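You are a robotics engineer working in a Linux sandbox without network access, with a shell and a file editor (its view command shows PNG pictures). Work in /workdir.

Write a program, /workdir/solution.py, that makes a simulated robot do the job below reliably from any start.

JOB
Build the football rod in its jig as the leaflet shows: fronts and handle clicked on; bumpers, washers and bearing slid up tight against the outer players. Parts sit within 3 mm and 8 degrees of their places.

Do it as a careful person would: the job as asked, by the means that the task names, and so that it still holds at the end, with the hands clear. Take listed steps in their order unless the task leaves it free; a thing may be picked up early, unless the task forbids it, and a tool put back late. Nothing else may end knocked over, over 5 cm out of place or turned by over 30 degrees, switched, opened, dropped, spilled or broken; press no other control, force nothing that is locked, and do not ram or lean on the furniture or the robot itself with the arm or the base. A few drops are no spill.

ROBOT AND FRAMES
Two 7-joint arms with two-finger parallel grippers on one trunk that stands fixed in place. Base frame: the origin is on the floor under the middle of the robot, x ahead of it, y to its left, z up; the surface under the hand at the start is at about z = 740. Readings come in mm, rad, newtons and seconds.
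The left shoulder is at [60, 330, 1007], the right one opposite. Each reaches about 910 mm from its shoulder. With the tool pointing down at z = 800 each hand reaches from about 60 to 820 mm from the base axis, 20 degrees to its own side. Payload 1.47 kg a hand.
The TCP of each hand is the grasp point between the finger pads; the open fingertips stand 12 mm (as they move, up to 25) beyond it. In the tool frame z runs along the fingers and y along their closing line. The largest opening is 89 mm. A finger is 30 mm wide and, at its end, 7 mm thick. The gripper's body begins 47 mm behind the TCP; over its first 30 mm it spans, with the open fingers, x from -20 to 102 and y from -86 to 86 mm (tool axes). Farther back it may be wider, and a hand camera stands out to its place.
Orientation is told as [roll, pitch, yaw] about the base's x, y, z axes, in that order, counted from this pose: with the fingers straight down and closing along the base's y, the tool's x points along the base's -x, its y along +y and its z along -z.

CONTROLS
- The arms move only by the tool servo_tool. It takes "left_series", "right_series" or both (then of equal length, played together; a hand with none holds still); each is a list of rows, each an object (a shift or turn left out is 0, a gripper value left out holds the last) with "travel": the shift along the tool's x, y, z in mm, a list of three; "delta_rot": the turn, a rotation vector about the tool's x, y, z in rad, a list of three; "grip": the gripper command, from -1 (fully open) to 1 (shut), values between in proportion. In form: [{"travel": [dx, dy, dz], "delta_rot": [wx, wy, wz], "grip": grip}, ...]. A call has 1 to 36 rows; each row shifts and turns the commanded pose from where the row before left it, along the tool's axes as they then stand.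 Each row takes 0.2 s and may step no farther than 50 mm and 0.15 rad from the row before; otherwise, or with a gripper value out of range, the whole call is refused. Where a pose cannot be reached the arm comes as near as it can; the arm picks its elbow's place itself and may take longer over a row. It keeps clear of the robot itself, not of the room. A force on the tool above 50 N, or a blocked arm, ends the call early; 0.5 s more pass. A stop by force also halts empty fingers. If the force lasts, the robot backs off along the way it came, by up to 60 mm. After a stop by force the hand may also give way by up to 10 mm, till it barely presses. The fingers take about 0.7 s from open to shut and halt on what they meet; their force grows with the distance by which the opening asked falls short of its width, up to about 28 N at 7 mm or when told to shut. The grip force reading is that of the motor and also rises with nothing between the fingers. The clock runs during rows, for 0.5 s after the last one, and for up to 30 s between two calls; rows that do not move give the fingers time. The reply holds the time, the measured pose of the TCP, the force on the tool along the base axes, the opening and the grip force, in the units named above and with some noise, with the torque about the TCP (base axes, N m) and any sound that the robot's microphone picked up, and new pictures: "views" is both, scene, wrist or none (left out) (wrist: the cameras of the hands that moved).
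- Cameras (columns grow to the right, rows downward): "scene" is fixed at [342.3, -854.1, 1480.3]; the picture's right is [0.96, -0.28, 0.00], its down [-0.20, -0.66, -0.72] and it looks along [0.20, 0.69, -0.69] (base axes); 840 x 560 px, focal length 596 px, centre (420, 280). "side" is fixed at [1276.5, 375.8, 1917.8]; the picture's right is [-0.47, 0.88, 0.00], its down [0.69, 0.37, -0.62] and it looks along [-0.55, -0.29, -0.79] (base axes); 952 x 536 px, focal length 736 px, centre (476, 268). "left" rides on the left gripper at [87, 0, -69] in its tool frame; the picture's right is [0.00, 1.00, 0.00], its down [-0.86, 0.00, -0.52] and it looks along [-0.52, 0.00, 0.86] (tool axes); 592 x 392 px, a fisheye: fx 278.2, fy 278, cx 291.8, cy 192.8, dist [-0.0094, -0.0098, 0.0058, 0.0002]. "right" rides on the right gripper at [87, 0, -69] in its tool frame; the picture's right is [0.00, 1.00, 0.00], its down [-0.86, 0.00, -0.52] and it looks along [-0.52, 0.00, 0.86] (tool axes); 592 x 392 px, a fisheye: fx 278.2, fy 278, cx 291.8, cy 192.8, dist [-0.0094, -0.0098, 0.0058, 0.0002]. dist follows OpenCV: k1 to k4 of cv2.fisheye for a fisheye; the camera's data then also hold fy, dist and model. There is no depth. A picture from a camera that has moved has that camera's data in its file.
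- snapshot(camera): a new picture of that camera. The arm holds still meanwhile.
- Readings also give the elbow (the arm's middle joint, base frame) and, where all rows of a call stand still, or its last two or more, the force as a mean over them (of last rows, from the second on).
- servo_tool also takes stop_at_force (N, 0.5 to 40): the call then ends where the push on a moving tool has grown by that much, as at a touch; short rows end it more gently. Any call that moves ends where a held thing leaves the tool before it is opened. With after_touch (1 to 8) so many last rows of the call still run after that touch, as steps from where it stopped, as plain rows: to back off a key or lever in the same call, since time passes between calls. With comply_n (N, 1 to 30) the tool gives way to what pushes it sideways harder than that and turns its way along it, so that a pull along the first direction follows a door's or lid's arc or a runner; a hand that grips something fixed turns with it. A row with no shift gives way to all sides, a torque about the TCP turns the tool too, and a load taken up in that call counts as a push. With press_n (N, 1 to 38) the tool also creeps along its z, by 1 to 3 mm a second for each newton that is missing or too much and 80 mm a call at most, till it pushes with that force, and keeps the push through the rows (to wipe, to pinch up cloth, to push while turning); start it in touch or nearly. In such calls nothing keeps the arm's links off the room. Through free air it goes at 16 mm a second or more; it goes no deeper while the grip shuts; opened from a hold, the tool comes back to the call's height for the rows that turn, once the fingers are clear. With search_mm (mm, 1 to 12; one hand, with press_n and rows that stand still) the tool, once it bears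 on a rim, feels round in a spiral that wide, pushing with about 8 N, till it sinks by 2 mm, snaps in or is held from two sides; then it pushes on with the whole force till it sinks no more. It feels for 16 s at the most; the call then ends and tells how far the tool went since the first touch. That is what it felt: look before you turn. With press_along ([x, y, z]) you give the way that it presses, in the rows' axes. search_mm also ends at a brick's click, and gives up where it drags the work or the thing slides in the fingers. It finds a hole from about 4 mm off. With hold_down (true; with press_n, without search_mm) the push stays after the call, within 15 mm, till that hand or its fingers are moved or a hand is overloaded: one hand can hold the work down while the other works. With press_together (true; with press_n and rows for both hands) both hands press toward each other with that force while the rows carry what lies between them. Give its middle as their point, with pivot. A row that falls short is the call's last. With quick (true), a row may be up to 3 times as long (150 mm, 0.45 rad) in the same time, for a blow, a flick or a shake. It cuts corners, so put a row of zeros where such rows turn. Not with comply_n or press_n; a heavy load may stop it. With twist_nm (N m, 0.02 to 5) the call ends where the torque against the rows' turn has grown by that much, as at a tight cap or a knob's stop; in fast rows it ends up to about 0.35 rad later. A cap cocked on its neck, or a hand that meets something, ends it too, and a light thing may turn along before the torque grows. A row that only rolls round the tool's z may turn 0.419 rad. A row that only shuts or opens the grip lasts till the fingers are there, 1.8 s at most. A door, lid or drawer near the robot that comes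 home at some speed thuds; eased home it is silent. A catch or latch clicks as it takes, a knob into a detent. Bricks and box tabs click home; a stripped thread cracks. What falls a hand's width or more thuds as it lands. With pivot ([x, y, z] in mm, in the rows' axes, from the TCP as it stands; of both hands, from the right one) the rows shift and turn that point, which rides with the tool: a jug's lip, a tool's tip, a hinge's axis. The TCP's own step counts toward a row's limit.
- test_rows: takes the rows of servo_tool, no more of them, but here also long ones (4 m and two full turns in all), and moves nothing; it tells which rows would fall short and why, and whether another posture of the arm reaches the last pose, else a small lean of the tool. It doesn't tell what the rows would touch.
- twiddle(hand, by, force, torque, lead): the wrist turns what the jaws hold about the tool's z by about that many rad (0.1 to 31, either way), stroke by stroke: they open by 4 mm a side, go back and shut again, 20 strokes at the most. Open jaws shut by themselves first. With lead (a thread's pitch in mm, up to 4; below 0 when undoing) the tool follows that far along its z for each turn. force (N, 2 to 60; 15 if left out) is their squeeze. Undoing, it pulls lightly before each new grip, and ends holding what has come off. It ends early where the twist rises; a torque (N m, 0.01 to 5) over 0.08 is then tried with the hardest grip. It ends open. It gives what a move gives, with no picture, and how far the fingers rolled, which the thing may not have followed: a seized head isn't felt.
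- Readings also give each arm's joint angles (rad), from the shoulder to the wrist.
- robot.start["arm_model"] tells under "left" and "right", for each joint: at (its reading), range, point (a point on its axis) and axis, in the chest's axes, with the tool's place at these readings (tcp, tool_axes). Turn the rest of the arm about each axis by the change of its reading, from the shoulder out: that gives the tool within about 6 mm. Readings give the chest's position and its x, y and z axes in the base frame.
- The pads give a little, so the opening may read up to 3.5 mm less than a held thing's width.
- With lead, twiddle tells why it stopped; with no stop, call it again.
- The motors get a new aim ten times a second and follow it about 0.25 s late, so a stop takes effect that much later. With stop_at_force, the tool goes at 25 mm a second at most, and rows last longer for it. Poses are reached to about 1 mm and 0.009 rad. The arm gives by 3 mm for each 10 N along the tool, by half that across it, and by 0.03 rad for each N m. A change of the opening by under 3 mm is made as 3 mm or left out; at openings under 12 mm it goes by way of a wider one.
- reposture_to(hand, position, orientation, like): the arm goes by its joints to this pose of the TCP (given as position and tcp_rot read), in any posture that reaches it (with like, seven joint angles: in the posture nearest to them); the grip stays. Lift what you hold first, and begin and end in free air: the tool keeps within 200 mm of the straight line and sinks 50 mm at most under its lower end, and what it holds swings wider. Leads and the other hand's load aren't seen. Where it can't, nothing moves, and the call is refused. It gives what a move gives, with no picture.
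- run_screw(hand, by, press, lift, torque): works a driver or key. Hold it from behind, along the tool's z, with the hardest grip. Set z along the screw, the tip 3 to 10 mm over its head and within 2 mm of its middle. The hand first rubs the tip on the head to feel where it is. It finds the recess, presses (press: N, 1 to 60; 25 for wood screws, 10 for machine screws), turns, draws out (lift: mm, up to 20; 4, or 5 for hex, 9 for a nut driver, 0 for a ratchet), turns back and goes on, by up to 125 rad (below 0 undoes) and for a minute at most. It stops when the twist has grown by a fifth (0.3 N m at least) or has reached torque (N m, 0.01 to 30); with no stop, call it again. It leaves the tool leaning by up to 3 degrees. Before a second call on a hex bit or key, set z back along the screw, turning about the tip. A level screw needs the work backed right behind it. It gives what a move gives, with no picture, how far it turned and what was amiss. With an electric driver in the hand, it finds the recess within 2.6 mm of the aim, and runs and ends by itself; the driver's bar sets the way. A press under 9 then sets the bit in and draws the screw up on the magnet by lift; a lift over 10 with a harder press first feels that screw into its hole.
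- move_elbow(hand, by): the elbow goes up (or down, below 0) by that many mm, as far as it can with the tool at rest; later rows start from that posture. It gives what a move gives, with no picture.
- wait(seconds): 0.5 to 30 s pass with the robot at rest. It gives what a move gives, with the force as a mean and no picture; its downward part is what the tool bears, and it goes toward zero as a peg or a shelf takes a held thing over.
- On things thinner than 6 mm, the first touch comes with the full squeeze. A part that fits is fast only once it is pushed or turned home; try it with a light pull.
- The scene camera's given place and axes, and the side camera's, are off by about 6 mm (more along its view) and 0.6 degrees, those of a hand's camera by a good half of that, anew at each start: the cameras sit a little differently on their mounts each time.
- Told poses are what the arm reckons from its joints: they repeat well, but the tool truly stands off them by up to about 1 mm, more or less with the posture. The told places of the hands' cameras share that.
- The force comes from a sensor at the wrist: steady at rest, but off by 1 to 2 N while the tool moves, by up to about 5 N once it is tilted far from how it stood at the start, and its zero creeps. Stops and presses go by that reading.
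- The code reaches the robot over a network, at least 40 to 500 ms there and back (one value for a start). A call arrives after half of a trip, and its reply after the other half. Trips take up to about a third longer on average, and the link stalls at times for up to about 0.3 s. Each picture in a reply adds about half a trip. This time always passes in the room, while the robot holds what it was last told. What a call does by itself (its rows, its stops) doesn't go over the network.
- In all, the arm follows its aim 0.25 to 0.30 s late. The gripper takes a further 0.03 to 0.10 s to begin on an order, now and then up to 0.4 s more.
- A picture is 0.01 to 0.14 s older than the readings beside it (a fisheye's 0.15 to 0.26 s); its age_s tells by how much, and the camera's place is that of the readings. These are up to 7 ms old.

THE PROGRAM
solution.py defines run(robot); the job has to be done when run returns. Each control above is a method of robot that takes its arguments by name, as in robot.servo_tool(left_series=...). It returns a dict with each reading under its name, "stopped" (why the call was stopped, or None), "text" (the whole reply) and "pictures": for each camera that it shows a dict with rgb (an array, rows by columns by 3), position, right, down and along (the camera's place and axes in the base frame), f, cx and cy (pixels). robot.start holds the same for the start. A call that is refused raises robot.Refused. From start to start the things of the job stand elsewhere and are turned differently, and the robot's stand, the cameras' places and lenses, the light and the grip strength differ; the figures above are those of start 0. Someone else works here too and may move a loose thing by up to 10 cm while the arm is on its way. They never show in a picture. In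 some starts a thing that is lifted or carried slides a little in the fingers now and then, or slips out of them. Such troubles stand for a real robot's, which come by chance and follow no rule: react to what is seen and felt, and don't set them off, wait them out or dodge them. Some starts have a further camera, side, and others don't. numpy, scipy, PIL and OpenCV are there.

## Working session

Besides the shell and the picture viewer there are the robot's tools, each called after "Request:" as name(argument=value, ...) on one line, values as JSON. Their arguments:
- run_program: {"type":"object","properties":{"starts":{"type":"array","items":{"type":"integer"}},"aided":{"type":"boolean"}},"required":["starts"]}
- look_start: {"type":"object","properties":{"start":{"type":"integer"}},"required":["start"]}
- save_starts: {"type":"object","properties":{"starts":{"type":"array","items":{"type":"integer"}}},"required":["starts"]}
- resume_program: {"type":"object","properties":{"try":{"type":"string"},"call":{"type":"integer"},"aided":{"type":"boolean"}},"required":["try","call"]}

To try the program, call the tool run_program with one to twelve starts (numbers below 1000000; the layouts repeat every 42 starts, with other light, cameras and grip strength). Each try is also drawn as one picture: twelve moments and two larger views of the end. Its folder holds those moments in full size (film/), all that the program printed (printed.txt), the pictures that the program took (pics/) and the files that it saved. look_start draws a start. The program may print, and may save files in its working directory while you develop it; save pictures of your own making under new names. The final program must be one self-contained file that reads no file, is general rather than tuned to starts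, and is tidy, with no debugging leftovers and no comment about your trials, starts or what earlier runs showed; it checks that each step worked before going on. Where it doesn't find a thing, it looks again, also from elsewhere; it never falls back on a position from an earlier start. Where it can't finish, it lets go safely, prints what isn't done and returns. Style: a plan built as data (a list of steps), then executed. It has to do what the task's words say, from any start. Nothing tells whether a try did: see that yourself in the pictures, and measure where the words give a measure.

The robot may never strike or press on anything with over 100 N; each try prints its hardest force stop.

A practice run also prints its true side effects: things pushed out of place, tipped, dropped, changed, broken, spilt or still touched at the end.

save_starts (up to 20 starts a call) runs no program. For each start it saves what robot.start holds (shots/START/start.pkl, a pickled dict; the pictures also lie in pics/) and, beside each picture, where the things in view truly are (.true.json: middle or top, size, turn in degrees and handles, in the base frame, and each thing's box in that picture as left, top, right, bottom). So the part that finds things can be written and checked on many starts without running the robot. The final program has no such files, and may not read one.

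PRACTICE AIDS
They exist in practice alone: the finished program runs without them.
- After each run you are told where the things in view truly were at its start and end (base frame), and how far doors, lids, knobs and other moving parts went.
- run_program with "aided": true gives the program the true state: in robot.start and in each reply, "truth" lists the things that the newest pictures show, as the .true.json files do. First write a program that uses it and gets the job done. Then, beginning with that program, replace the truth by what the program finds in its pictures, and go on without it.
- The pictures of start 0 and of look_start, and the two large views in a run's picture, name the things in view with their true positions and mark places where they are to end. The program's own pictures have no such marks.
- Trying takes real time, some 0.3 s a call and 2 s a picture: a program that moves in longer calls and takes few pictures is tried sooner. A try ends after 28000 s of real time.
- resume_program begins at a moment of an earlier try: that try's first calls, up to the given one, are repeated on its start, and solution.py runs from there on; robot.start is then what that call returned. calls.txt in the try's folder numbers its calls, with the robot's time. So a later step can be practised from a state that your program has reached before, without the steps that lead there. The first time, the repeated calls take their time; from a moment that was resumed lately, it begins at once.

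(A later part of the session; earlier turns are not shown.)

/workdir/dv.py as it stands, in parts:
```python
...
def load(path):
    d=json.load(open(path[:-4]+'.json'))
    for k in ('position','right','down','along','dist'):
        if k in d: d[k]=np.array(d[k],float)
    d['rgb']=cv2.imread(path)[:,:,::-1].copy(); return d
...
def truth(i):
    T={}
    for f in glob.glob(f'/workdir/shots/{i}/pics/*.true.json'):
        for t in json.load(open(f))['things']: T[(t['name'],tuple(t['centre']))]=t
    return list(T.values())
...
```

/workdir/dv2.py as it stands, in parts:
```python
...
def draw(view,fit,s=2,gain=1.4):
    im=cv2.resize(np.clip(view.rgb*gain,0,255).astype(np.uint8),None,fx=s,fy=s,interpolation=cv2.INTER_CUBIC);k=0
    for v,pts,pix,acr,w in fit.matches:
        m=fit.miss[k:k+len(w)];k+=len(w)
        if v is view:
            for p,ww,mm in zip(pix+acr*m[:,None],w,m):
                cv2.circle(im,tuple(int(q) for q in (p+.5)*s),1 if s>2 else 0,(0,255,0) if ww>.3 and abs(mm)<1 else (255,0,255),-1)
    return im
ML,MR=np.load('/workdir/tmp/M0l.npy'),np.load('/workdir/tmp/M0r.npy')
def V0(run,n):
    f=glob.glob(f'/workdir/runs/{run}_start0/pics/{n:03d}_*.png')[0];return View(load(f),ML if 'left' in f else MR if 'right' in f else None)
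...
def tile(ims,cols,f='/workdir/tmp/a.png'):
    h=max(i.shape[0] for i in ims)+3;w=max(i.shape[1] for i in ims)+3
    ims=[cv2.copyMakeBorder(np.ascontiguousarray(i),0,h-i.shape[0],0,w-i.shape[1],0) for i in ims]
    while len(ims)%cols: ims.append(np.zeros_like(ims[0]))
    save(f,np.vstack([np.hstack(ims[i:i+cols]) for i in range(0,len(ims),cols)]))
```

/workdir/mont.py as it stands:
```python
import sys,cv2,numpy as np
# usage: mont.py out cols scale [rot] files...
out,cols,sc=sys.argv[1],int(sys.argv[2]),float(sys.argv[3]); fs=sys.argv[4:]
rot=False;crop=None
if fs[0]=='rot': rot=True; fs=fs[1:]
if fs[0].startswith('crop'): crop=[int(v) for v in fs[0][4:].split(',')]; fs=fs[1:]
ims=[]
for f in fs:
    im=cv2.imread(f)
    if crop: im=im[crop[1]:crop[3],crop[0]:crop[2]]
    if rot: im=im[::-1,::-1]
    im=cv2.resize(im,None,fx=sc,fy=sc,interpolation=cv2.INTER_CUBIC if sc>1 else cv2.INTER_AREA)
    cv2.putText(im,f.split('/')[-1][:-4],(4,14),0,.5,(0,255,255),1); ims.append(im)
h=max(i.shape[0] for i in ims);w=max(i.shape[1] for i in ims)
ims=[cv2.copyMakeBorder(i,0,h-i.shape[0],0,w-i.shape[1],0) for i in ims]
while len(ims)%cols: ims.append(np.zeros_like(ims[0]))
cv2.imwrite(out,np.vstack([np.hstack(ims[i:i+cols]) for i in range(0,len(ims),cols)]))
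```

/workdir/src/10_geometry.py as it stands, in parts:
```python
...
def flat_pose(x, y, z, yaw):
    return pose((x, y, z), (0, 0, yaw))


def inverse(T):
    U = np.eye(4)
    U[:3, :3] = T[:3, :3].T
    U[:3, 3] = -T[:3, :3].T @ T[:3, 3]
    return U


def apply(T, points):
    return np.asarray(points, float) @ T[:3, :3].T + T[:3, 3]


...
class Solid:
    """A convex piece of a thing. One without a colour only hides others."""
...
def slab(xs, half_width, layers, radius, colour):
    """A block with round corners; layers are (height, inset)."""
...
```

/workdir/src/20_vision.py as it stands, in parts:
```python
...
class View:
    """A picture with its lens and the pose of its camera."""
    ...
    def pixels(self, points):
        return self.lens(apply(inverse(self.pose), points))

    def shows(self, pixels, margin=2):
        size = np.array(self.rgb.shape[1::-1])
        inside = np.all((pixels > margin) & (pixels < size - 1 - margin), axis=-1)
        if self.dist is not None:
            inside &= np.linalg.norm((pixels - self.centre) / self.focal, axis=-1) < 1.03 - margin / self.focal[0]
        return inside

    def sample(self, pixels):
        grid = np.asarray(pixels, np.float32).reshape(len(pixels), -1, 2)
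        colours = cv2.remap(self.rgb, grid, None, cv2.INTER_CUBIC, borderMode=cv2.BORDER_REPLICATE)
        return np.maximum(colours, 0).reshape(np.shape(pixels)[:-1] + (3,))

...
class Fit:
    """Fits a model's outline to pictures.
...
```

View /workdir/tmp/a.png

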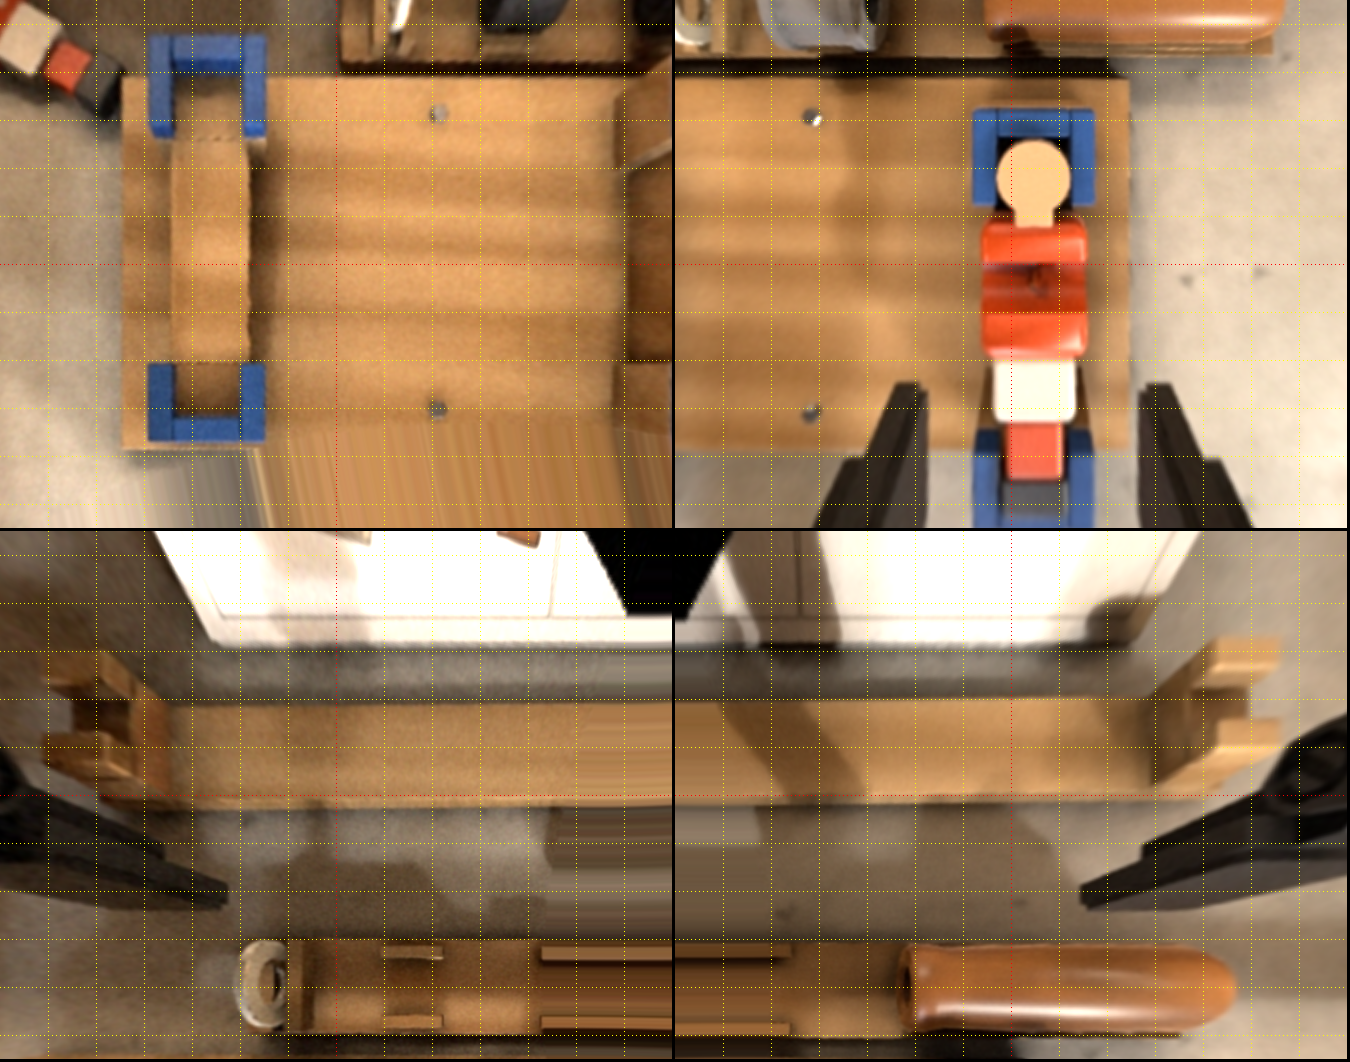

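```bash
cd /workdir; cat > m8.py <<'EOF'
from dv2 import *
def player(g,front):
    sg=1 if front else -1; z0=0 if front else 14
    def sl(xs,hw,h,r,col):
        e=[(r*(1-np.sin(a)),r*(1-np.cos(a))) for a in (0,.6,1.1,np.pi/2)]
        lay=e+[(h-z,i) for z,i in e]
        return slab(xs,hw,[(z0+sg*z,i) for z,i in lay],r,col)
    S=[sl((g['x0'],g['x1']),g['wf'],g['hf'],g['rf'],'black'),sl((g['x1']-3,g['x2']+3),g['wl'],g['hl'],g['rl'],'orange'),sl((g['x2'],g['x3']+g['ov']),g['ws'],g['hs'],g['rs'],'white'),
       sl((g['x3'],g['x4']),g['wt'],g['ht'],g['rt'],'orange')]
    pts=[(g['xh']+g['rh']*np.cos(e)*np.cos(a),g['rh']*np.cos(e)*np.sin(a),z0+sg*g['hh']*np.sin(e)) for e in np.linspace(0,np.pi/2,6) for a in np.arange(24)*np.pi/12]
    S.append(Solid(np.array(pts),'tan'));S.append(sl((g['x4']-3,40),g['wn'],g['hn'],.3,'tan'))
    return S
g0=dict(x0=-60,x1=-47.5,x2=-30,x3=-10,x4=32,xh=47.5,rh=11.6,hh=11.6,wf=10.5,hf=13,wl=8.8,hl=7,ws=12.8,hs=11,wt=17,ht=14,rt=3.5,rs=2.5,rl=1.5,rf=1.5,ov=1,wn=6,hn=6)
def opt(sets,g,front,skip=('ht',)):
    def go(g,radii,upd=False):
        S=player(g,front);W=[];M=[];fs=[]
        for s in sets:
            f=Fit(s[0],S,lambda x,v:inverse(v.pose)@s[1]@flat_pose(*x),[3,3,.3,.03],radii)
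            W.append(np.concatenate([m[4] for m in f.matches]));M.append(f.miss);fs.append(f)
            if upd: s[1]=s[1]@flat_pose(*f.x)
        w,m=np.concatenate(W),np.concatenate(M);return fs,np.sum(w*np.minimum(m**2,1.5))/w.sum()
    fs,c=go(g,(8,5,3,2),True);print(c,[round(f.agreement,2) for f in fs])
    for it in range(3):
        for k in g:
            if k in skip: continue
            cs=[go({**g,k:max(g[k]+d,.05) if k[0]=='r' else g[k]+d},(2,))[1] for d in (-.4,0,.4)]
            d=.4*(cs[0]-cs[2])/2/max(cs[0]+cs[2]-2*cs[1],1e-3);g[k]=round(float(g[k]+np.clip(d,-.7,.7)),1)
        fs,c=go(g,(3,2),True)
    print(g,c,[round(f.agreement,2) for f in fs],[s[1][:3,3].round(1) for s in sets]);return fs
if __name__=='__main__':
    sets=[[[V0('008',n) for n in (16,19,21,24)],flat_pose(501,346,740,np.radians(257))],[[V0('011',152)],flat_pose(501,346,740,np.radians(257))]]
    fs=opt(sets,dict(g0),True)
    ims=[draw(v,fs[0],3)[150:750,550:1250] for v in sets[0][0][:3]]
    P='runs/005_start0/pics/'
    sets=[[[View(load(p),MR) for p in ('runs/004_start0/pics/034_right.png','runs/006_start0/pics/036_right.png',P+'076_right.png',P+'086_right.png',P+'101_right.png')],flat_pose(517,-341,740,np.radians(-33))],
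      [[V0('008',117),V0('008',141)],flat_pose(531.8,-199.5,782,0)]]
    sets[1][0].pop()
    fs=opt(sets,dict(g0),False)
    ims+=[draw(sets[0][0][0],fs[0],3)[100:700,500:1200],draw(sets[0][0][1],fs[0],3)[330:930,500:1200],draw(sets[1][0][0],fs[1],3)[200:800,550:1250]]
    tile(ims,3)
EOF
time python m8.py
```

```text
0.6732977567647144 [0.45, 0.62]
{'x0': -61.3, 'x1': -47.6, 'x2': -31.3, 'x3': -10.6, 'x4': 31.1, 'xh': 46.6, 'rh': 10.0, 'hh': 11.3, 'wf': 10.9, 'hf': 13.6, 'wl': 9.1, 'hl': 7.7, 'ws': 13.3, 'hs': 12.3, 'wt': 17.0, 'ht': 14, 'rt': 2.9, 'rs': 3.4, 'rl': 2.7, 'rf': 1.6, 'ov': 0.4, 'wn': 6.0, 'hn': 6.1} 0.31906765305737145 [0.59, 0.68] [array([501.3, 344.4, 739.9]), array([501.2, 344.2, 740.6])]
0.518642023521919 [0.68, 0.62]
{'x0': -60.8, 'x1': -47.4, 'x2': -29.6, 'x3': -10.2, 'x4': 33.0, 'xh': 47.3, 'rh': 11.6, 'hh': 12.9, 'wf': 11.0, 'hf': 14.5, 'wl': 9.3, 'hl': 8.6, 'ws': 13.3, 'hs': 12.6, 'wt': 17.1, 'ht': 14, 'rt': 3.7, 'rs': 2.6, 'rl': 1.7, 'rf': 2.5, 'ov': 0.7, 'wn': 5.9, 'hn': 5.3} 0.3364099789148418 [0.76, 0.65] [array([ 517.3, -340.7,  740.1]), array([ 532.7, -199.5,  782.1])]
real	0m26.023s
user	0m25.940s
sys	0m0.119s
```

View /workdir/tmp/a.png

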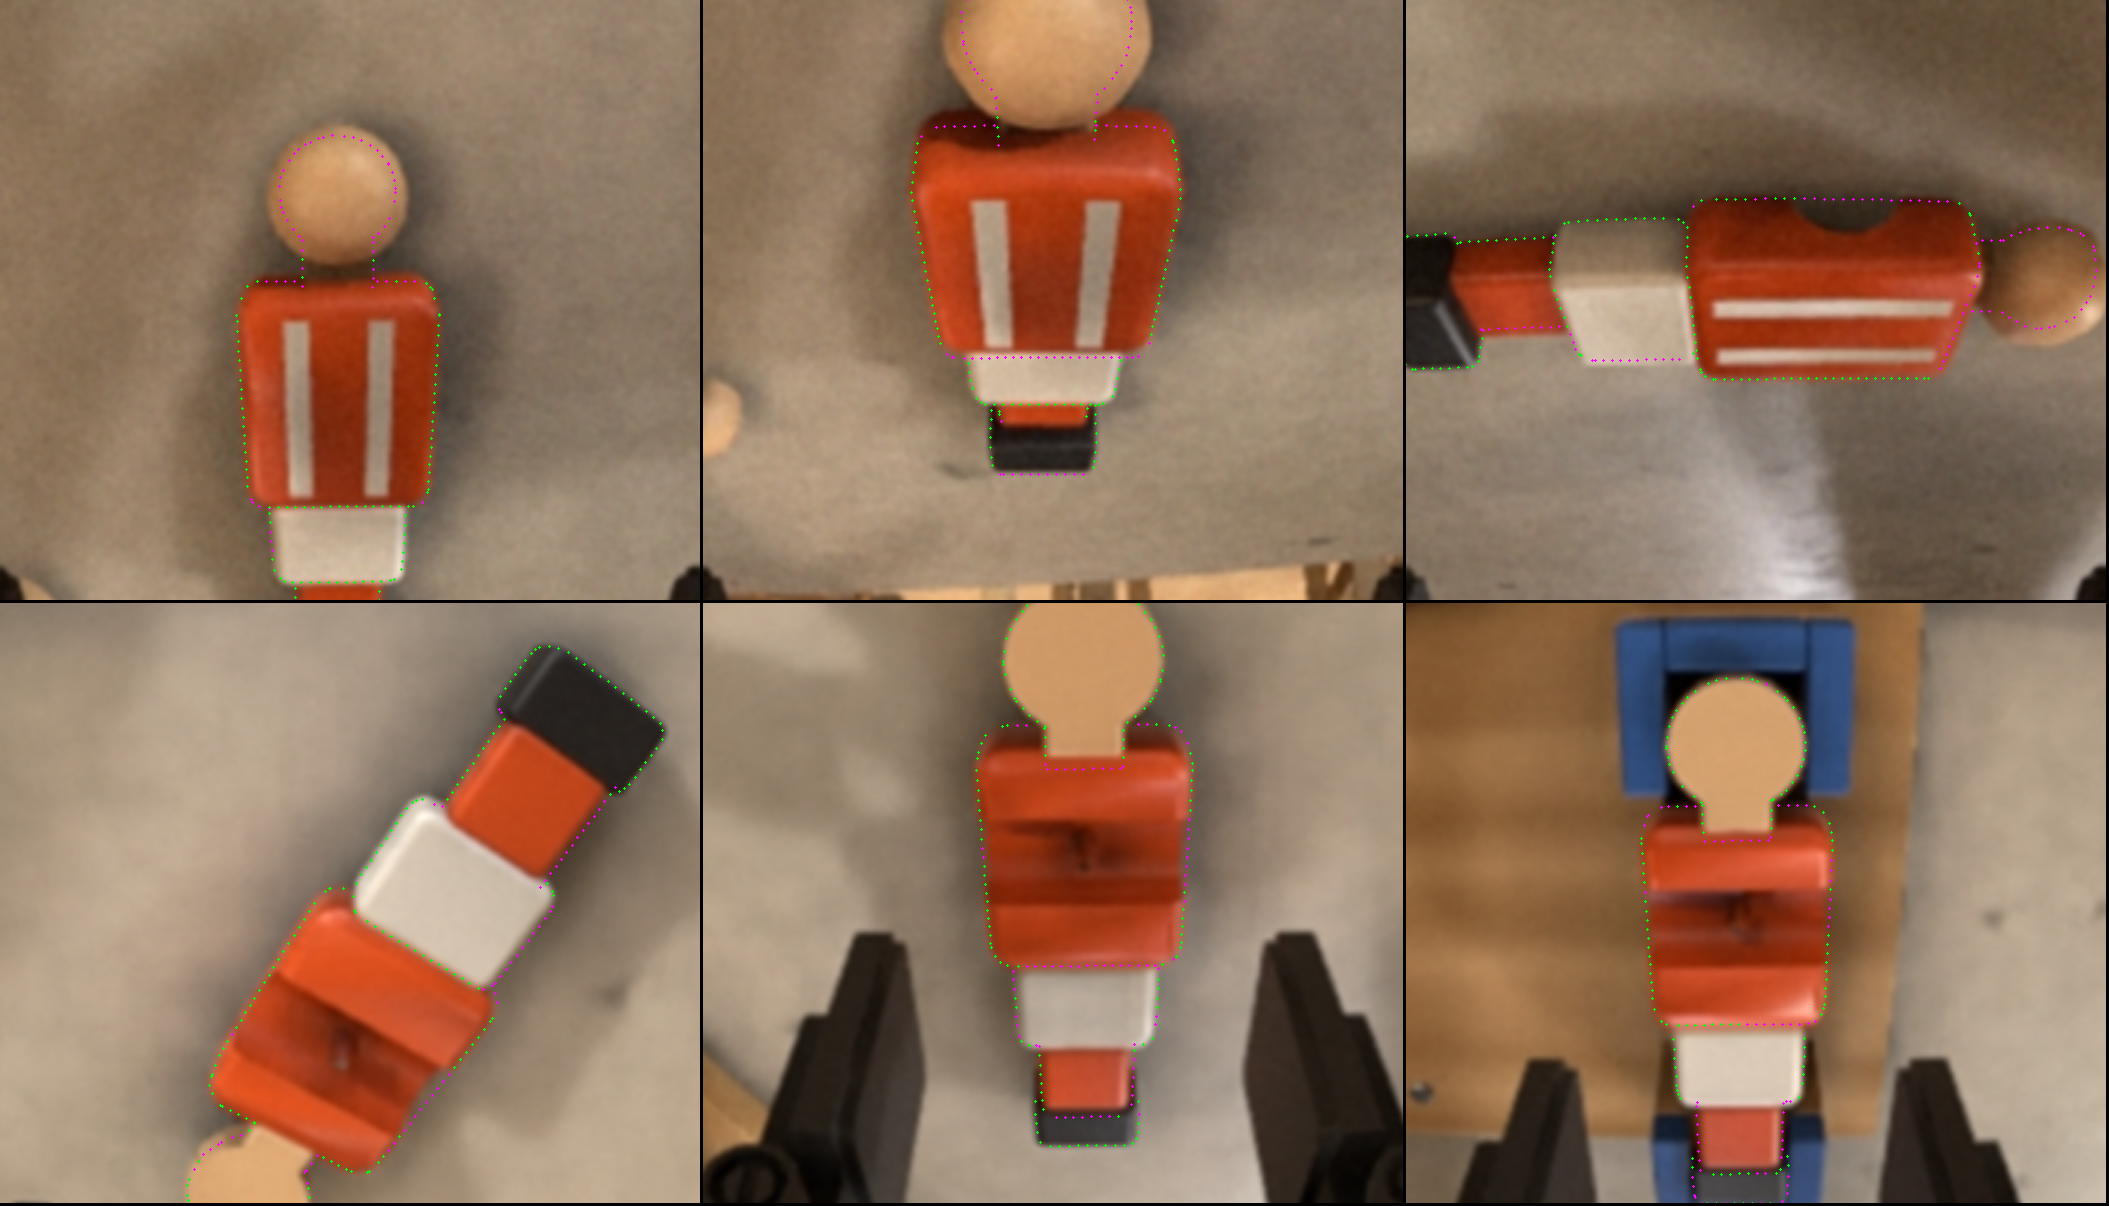

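```bash
cd /workdir; python - <<'EOF'
from dv2 import *
def side(v,P,plane,off,s=7,gain=1.7,hx=66):
    A,B=np.meshgrid(np.arange(-hx,hx,1/s),np.arange(24,-24,-1/s))
    Q=np.stack([A,B,np.full_like(A,off)],-1) if plane=='z' else np.stack([A,np.full_like(A,off),B],-1)
    im=np.clip(v.sample(v.pixels(apply(P,Q)))*gain,0,255).astype(np.uint8)
    for a in range(-60,61,10): im[::4,int((a+hx)*s)]=(255,0,0) if a==0 else (255,255,0)
    for b in range(-20,21,10): im[int((24-b)*s),::4]=(255,0,0) if b==0 else (255,255,0)
    return im
P=flat_pose(501.2,345.6,740,np.radians(257))
Q=flat_pose(531.8,170.5,796,0)
ims=[side(V0('008',16),P,'z',7),side(V0('008',24),P,'z',7),side(V0('008',21),P,'y',0),side(V0('008',21),P,'y',17),side(V0('011',158),flat_pose(531.8,170.5,810,0),'z',7),side(V0('011',174),Q,'z',7),
side(V0('011',256),flat_pose(531.8,-14.5,796,0),'y',0),side(V0('011',268),Q,'y',17),side(V0('008',117),flat_pose(531.8,-199.5,782,0),'z',14),side(V0('008',140),flat_pose(531.8,-14.5,782,0),'z',14)]
tile(ims,2)
EOF
```

```text
(no output)
```

View /workdir/tmp/a.png

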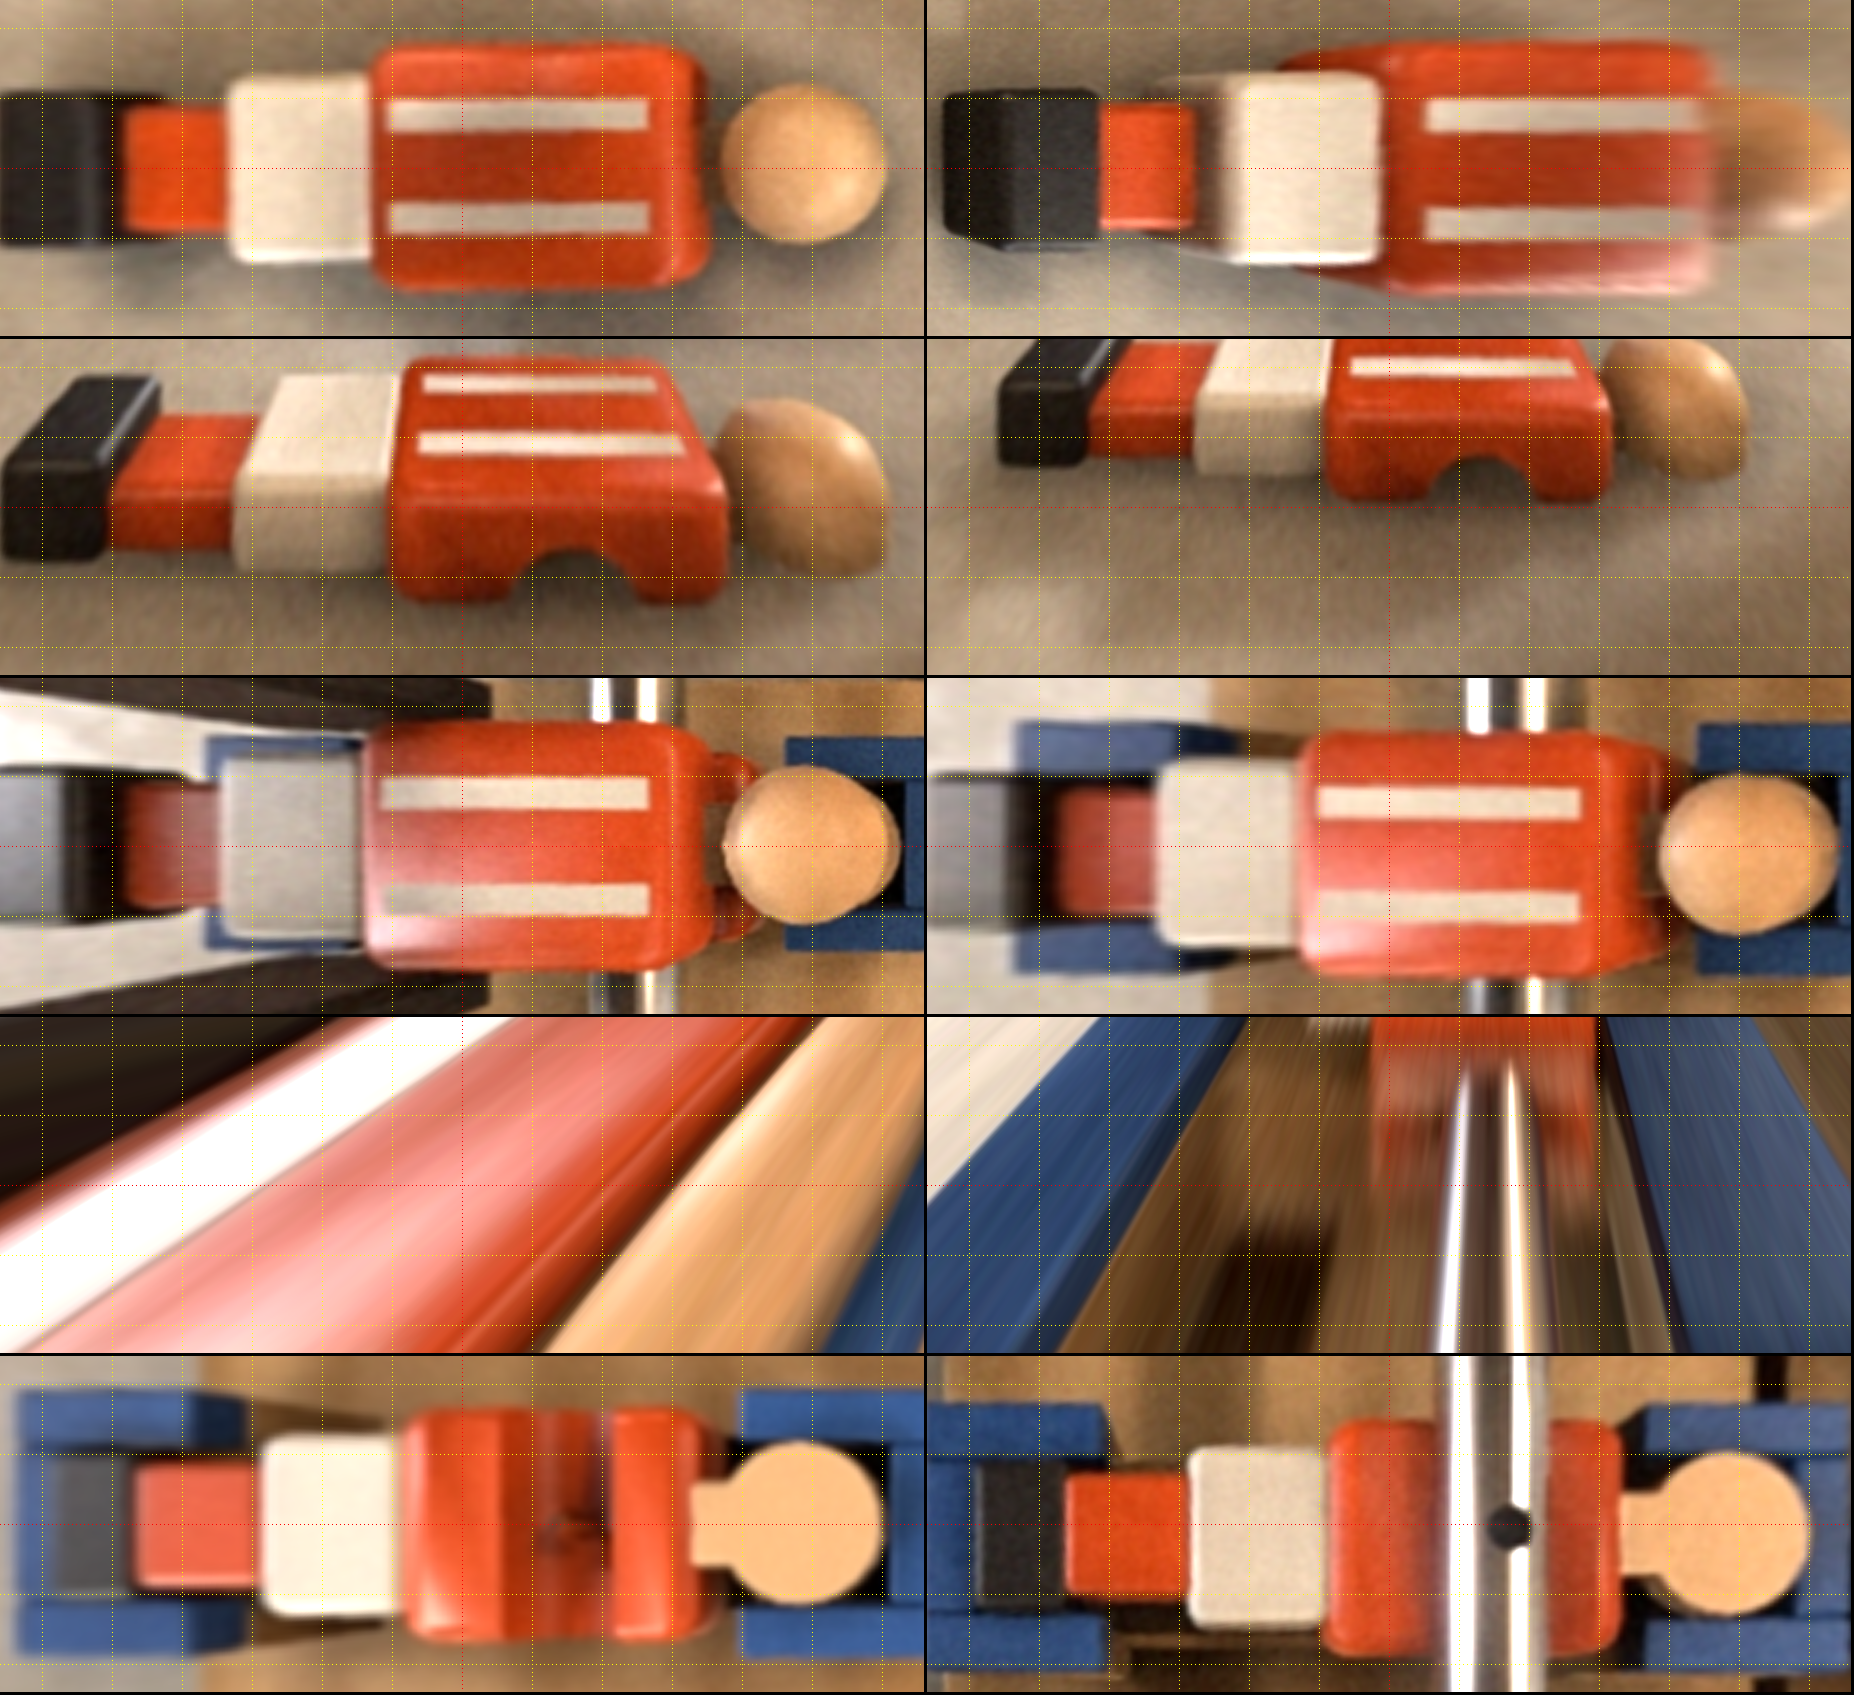

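```bash
cd /workdir; cat > m9.py <<'EOF'
from dv2 import *
import collections
S=collections.defaultdict(list);WB=[]
for i in range(20):
    T=truth(i)
    for c in ('left','right'):
        v=View(load(f'shots/{i}/pics/000_{c}.png'))
        px=v.rgb[:300:4,100:500:4].reshape(-1,3);ok=(px.min(1)>15)&(px.max(1)<245)&(px[:,0]<1.6*px[:,2])&(px[:,0]>.8*px[:,2])
        wb=np.median(px[ok]/px[ok].mean(1,keepdims=True),0);WB.append([*wb,np.median(px[ok].mean(1)),ok.mean()])
        def add(n,p):
            q=v.pixels(np.array([p],float))
            if v.shows(q,10)[0] and q[0,1]<215:
                c=v.sample(q)[0]/wb;t=c.sum()+25;S[n].append([(c[0]-c[1])/t,(c[1]-c[2])/t,c.mean()/WB[-1][3]])
        for t in T:
            P=flat_pose(*t['centre'],np.radians(t['yaw']+90))
            if 'player' in t['name']:
                add('head '+t['name'],apply(P,(48,0,5)));add('shorts',apply(P,(-19,0,5)));add('table',apply(P,(0,35,-7)))
                if 'back' in t['name']: add('orange',apply(P,(0,0,7)))
            if t['name'] in('rod handle','rod bearing','rod bumper'): add(t['name'],apply(P,(0,0,10)))
            if t['name']=='fittings rack': add('wood',np.add(t['centre'],(-110,0,3)))
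print(np.percentile(WB,[0,10,50,90,100],axis=0).round(2))
for n,a in S.items(): print(n,len(a),*np.percentile(a,[10,50,90],axis=0).T.round(3))
EOF
python m9.py; python mont.py tmp/a.png 5 0.6 $(for i in 1 2 3 4 7 10 11 13 15 17; do ls shots/$i/pics/000_left.png shots/$i/pics/000_right.png; done)
```

```text
[[  1.06   0.98   0.79  82.57   0.41]
 [  1.11   0.98   0.84  88.89   0.61]
 [  1.12   1.     0.87 100.31   0.73]
 [  1.17   1.01   0.9  115.6    0.78]
 [  1.2    1.02   0.95 144.51   0.79]]
head player back 76 [0.041 0.051 0.06 ] [0.046 0.056 0.063] [1.059 1.223 1.37 ]
shorts 131 [-0.011 -0.004  0.015] [-0.016 -0.01  -0.001] [1.205 1.483 1.637]
table 141 [-0.002  0.005  0.026] [-0.004  0.004  0.022] [0.74  0.971 1.169]
orange 72 [0.168 0.286 0.338] [0.043 0.092 0.123] [0.559 0.754 0.983]
head player front 58 [0.023 0.054 0.075] [0.023 0.055 0.071] [0.799 1.083 1.283]
wood 29 [0.063 0.07  0.085] [0.076 0.083 0.104] [0.568 0.91  0.988]
rod bumper 2 [-0.003  0.004  0.01 ] [-0.011 -0.01  -0.01 ] [0.306 0.309 0.311]
rod bearing 1 [-0.014 -0.014 -0.014] [-0.034 -0.034 -0.034] [1.085 1.085 1.085]
rod handle 1 [0.086 0.086 0.086] [0.068 0.068 0.068] [0.887 0.887 0.887]
```

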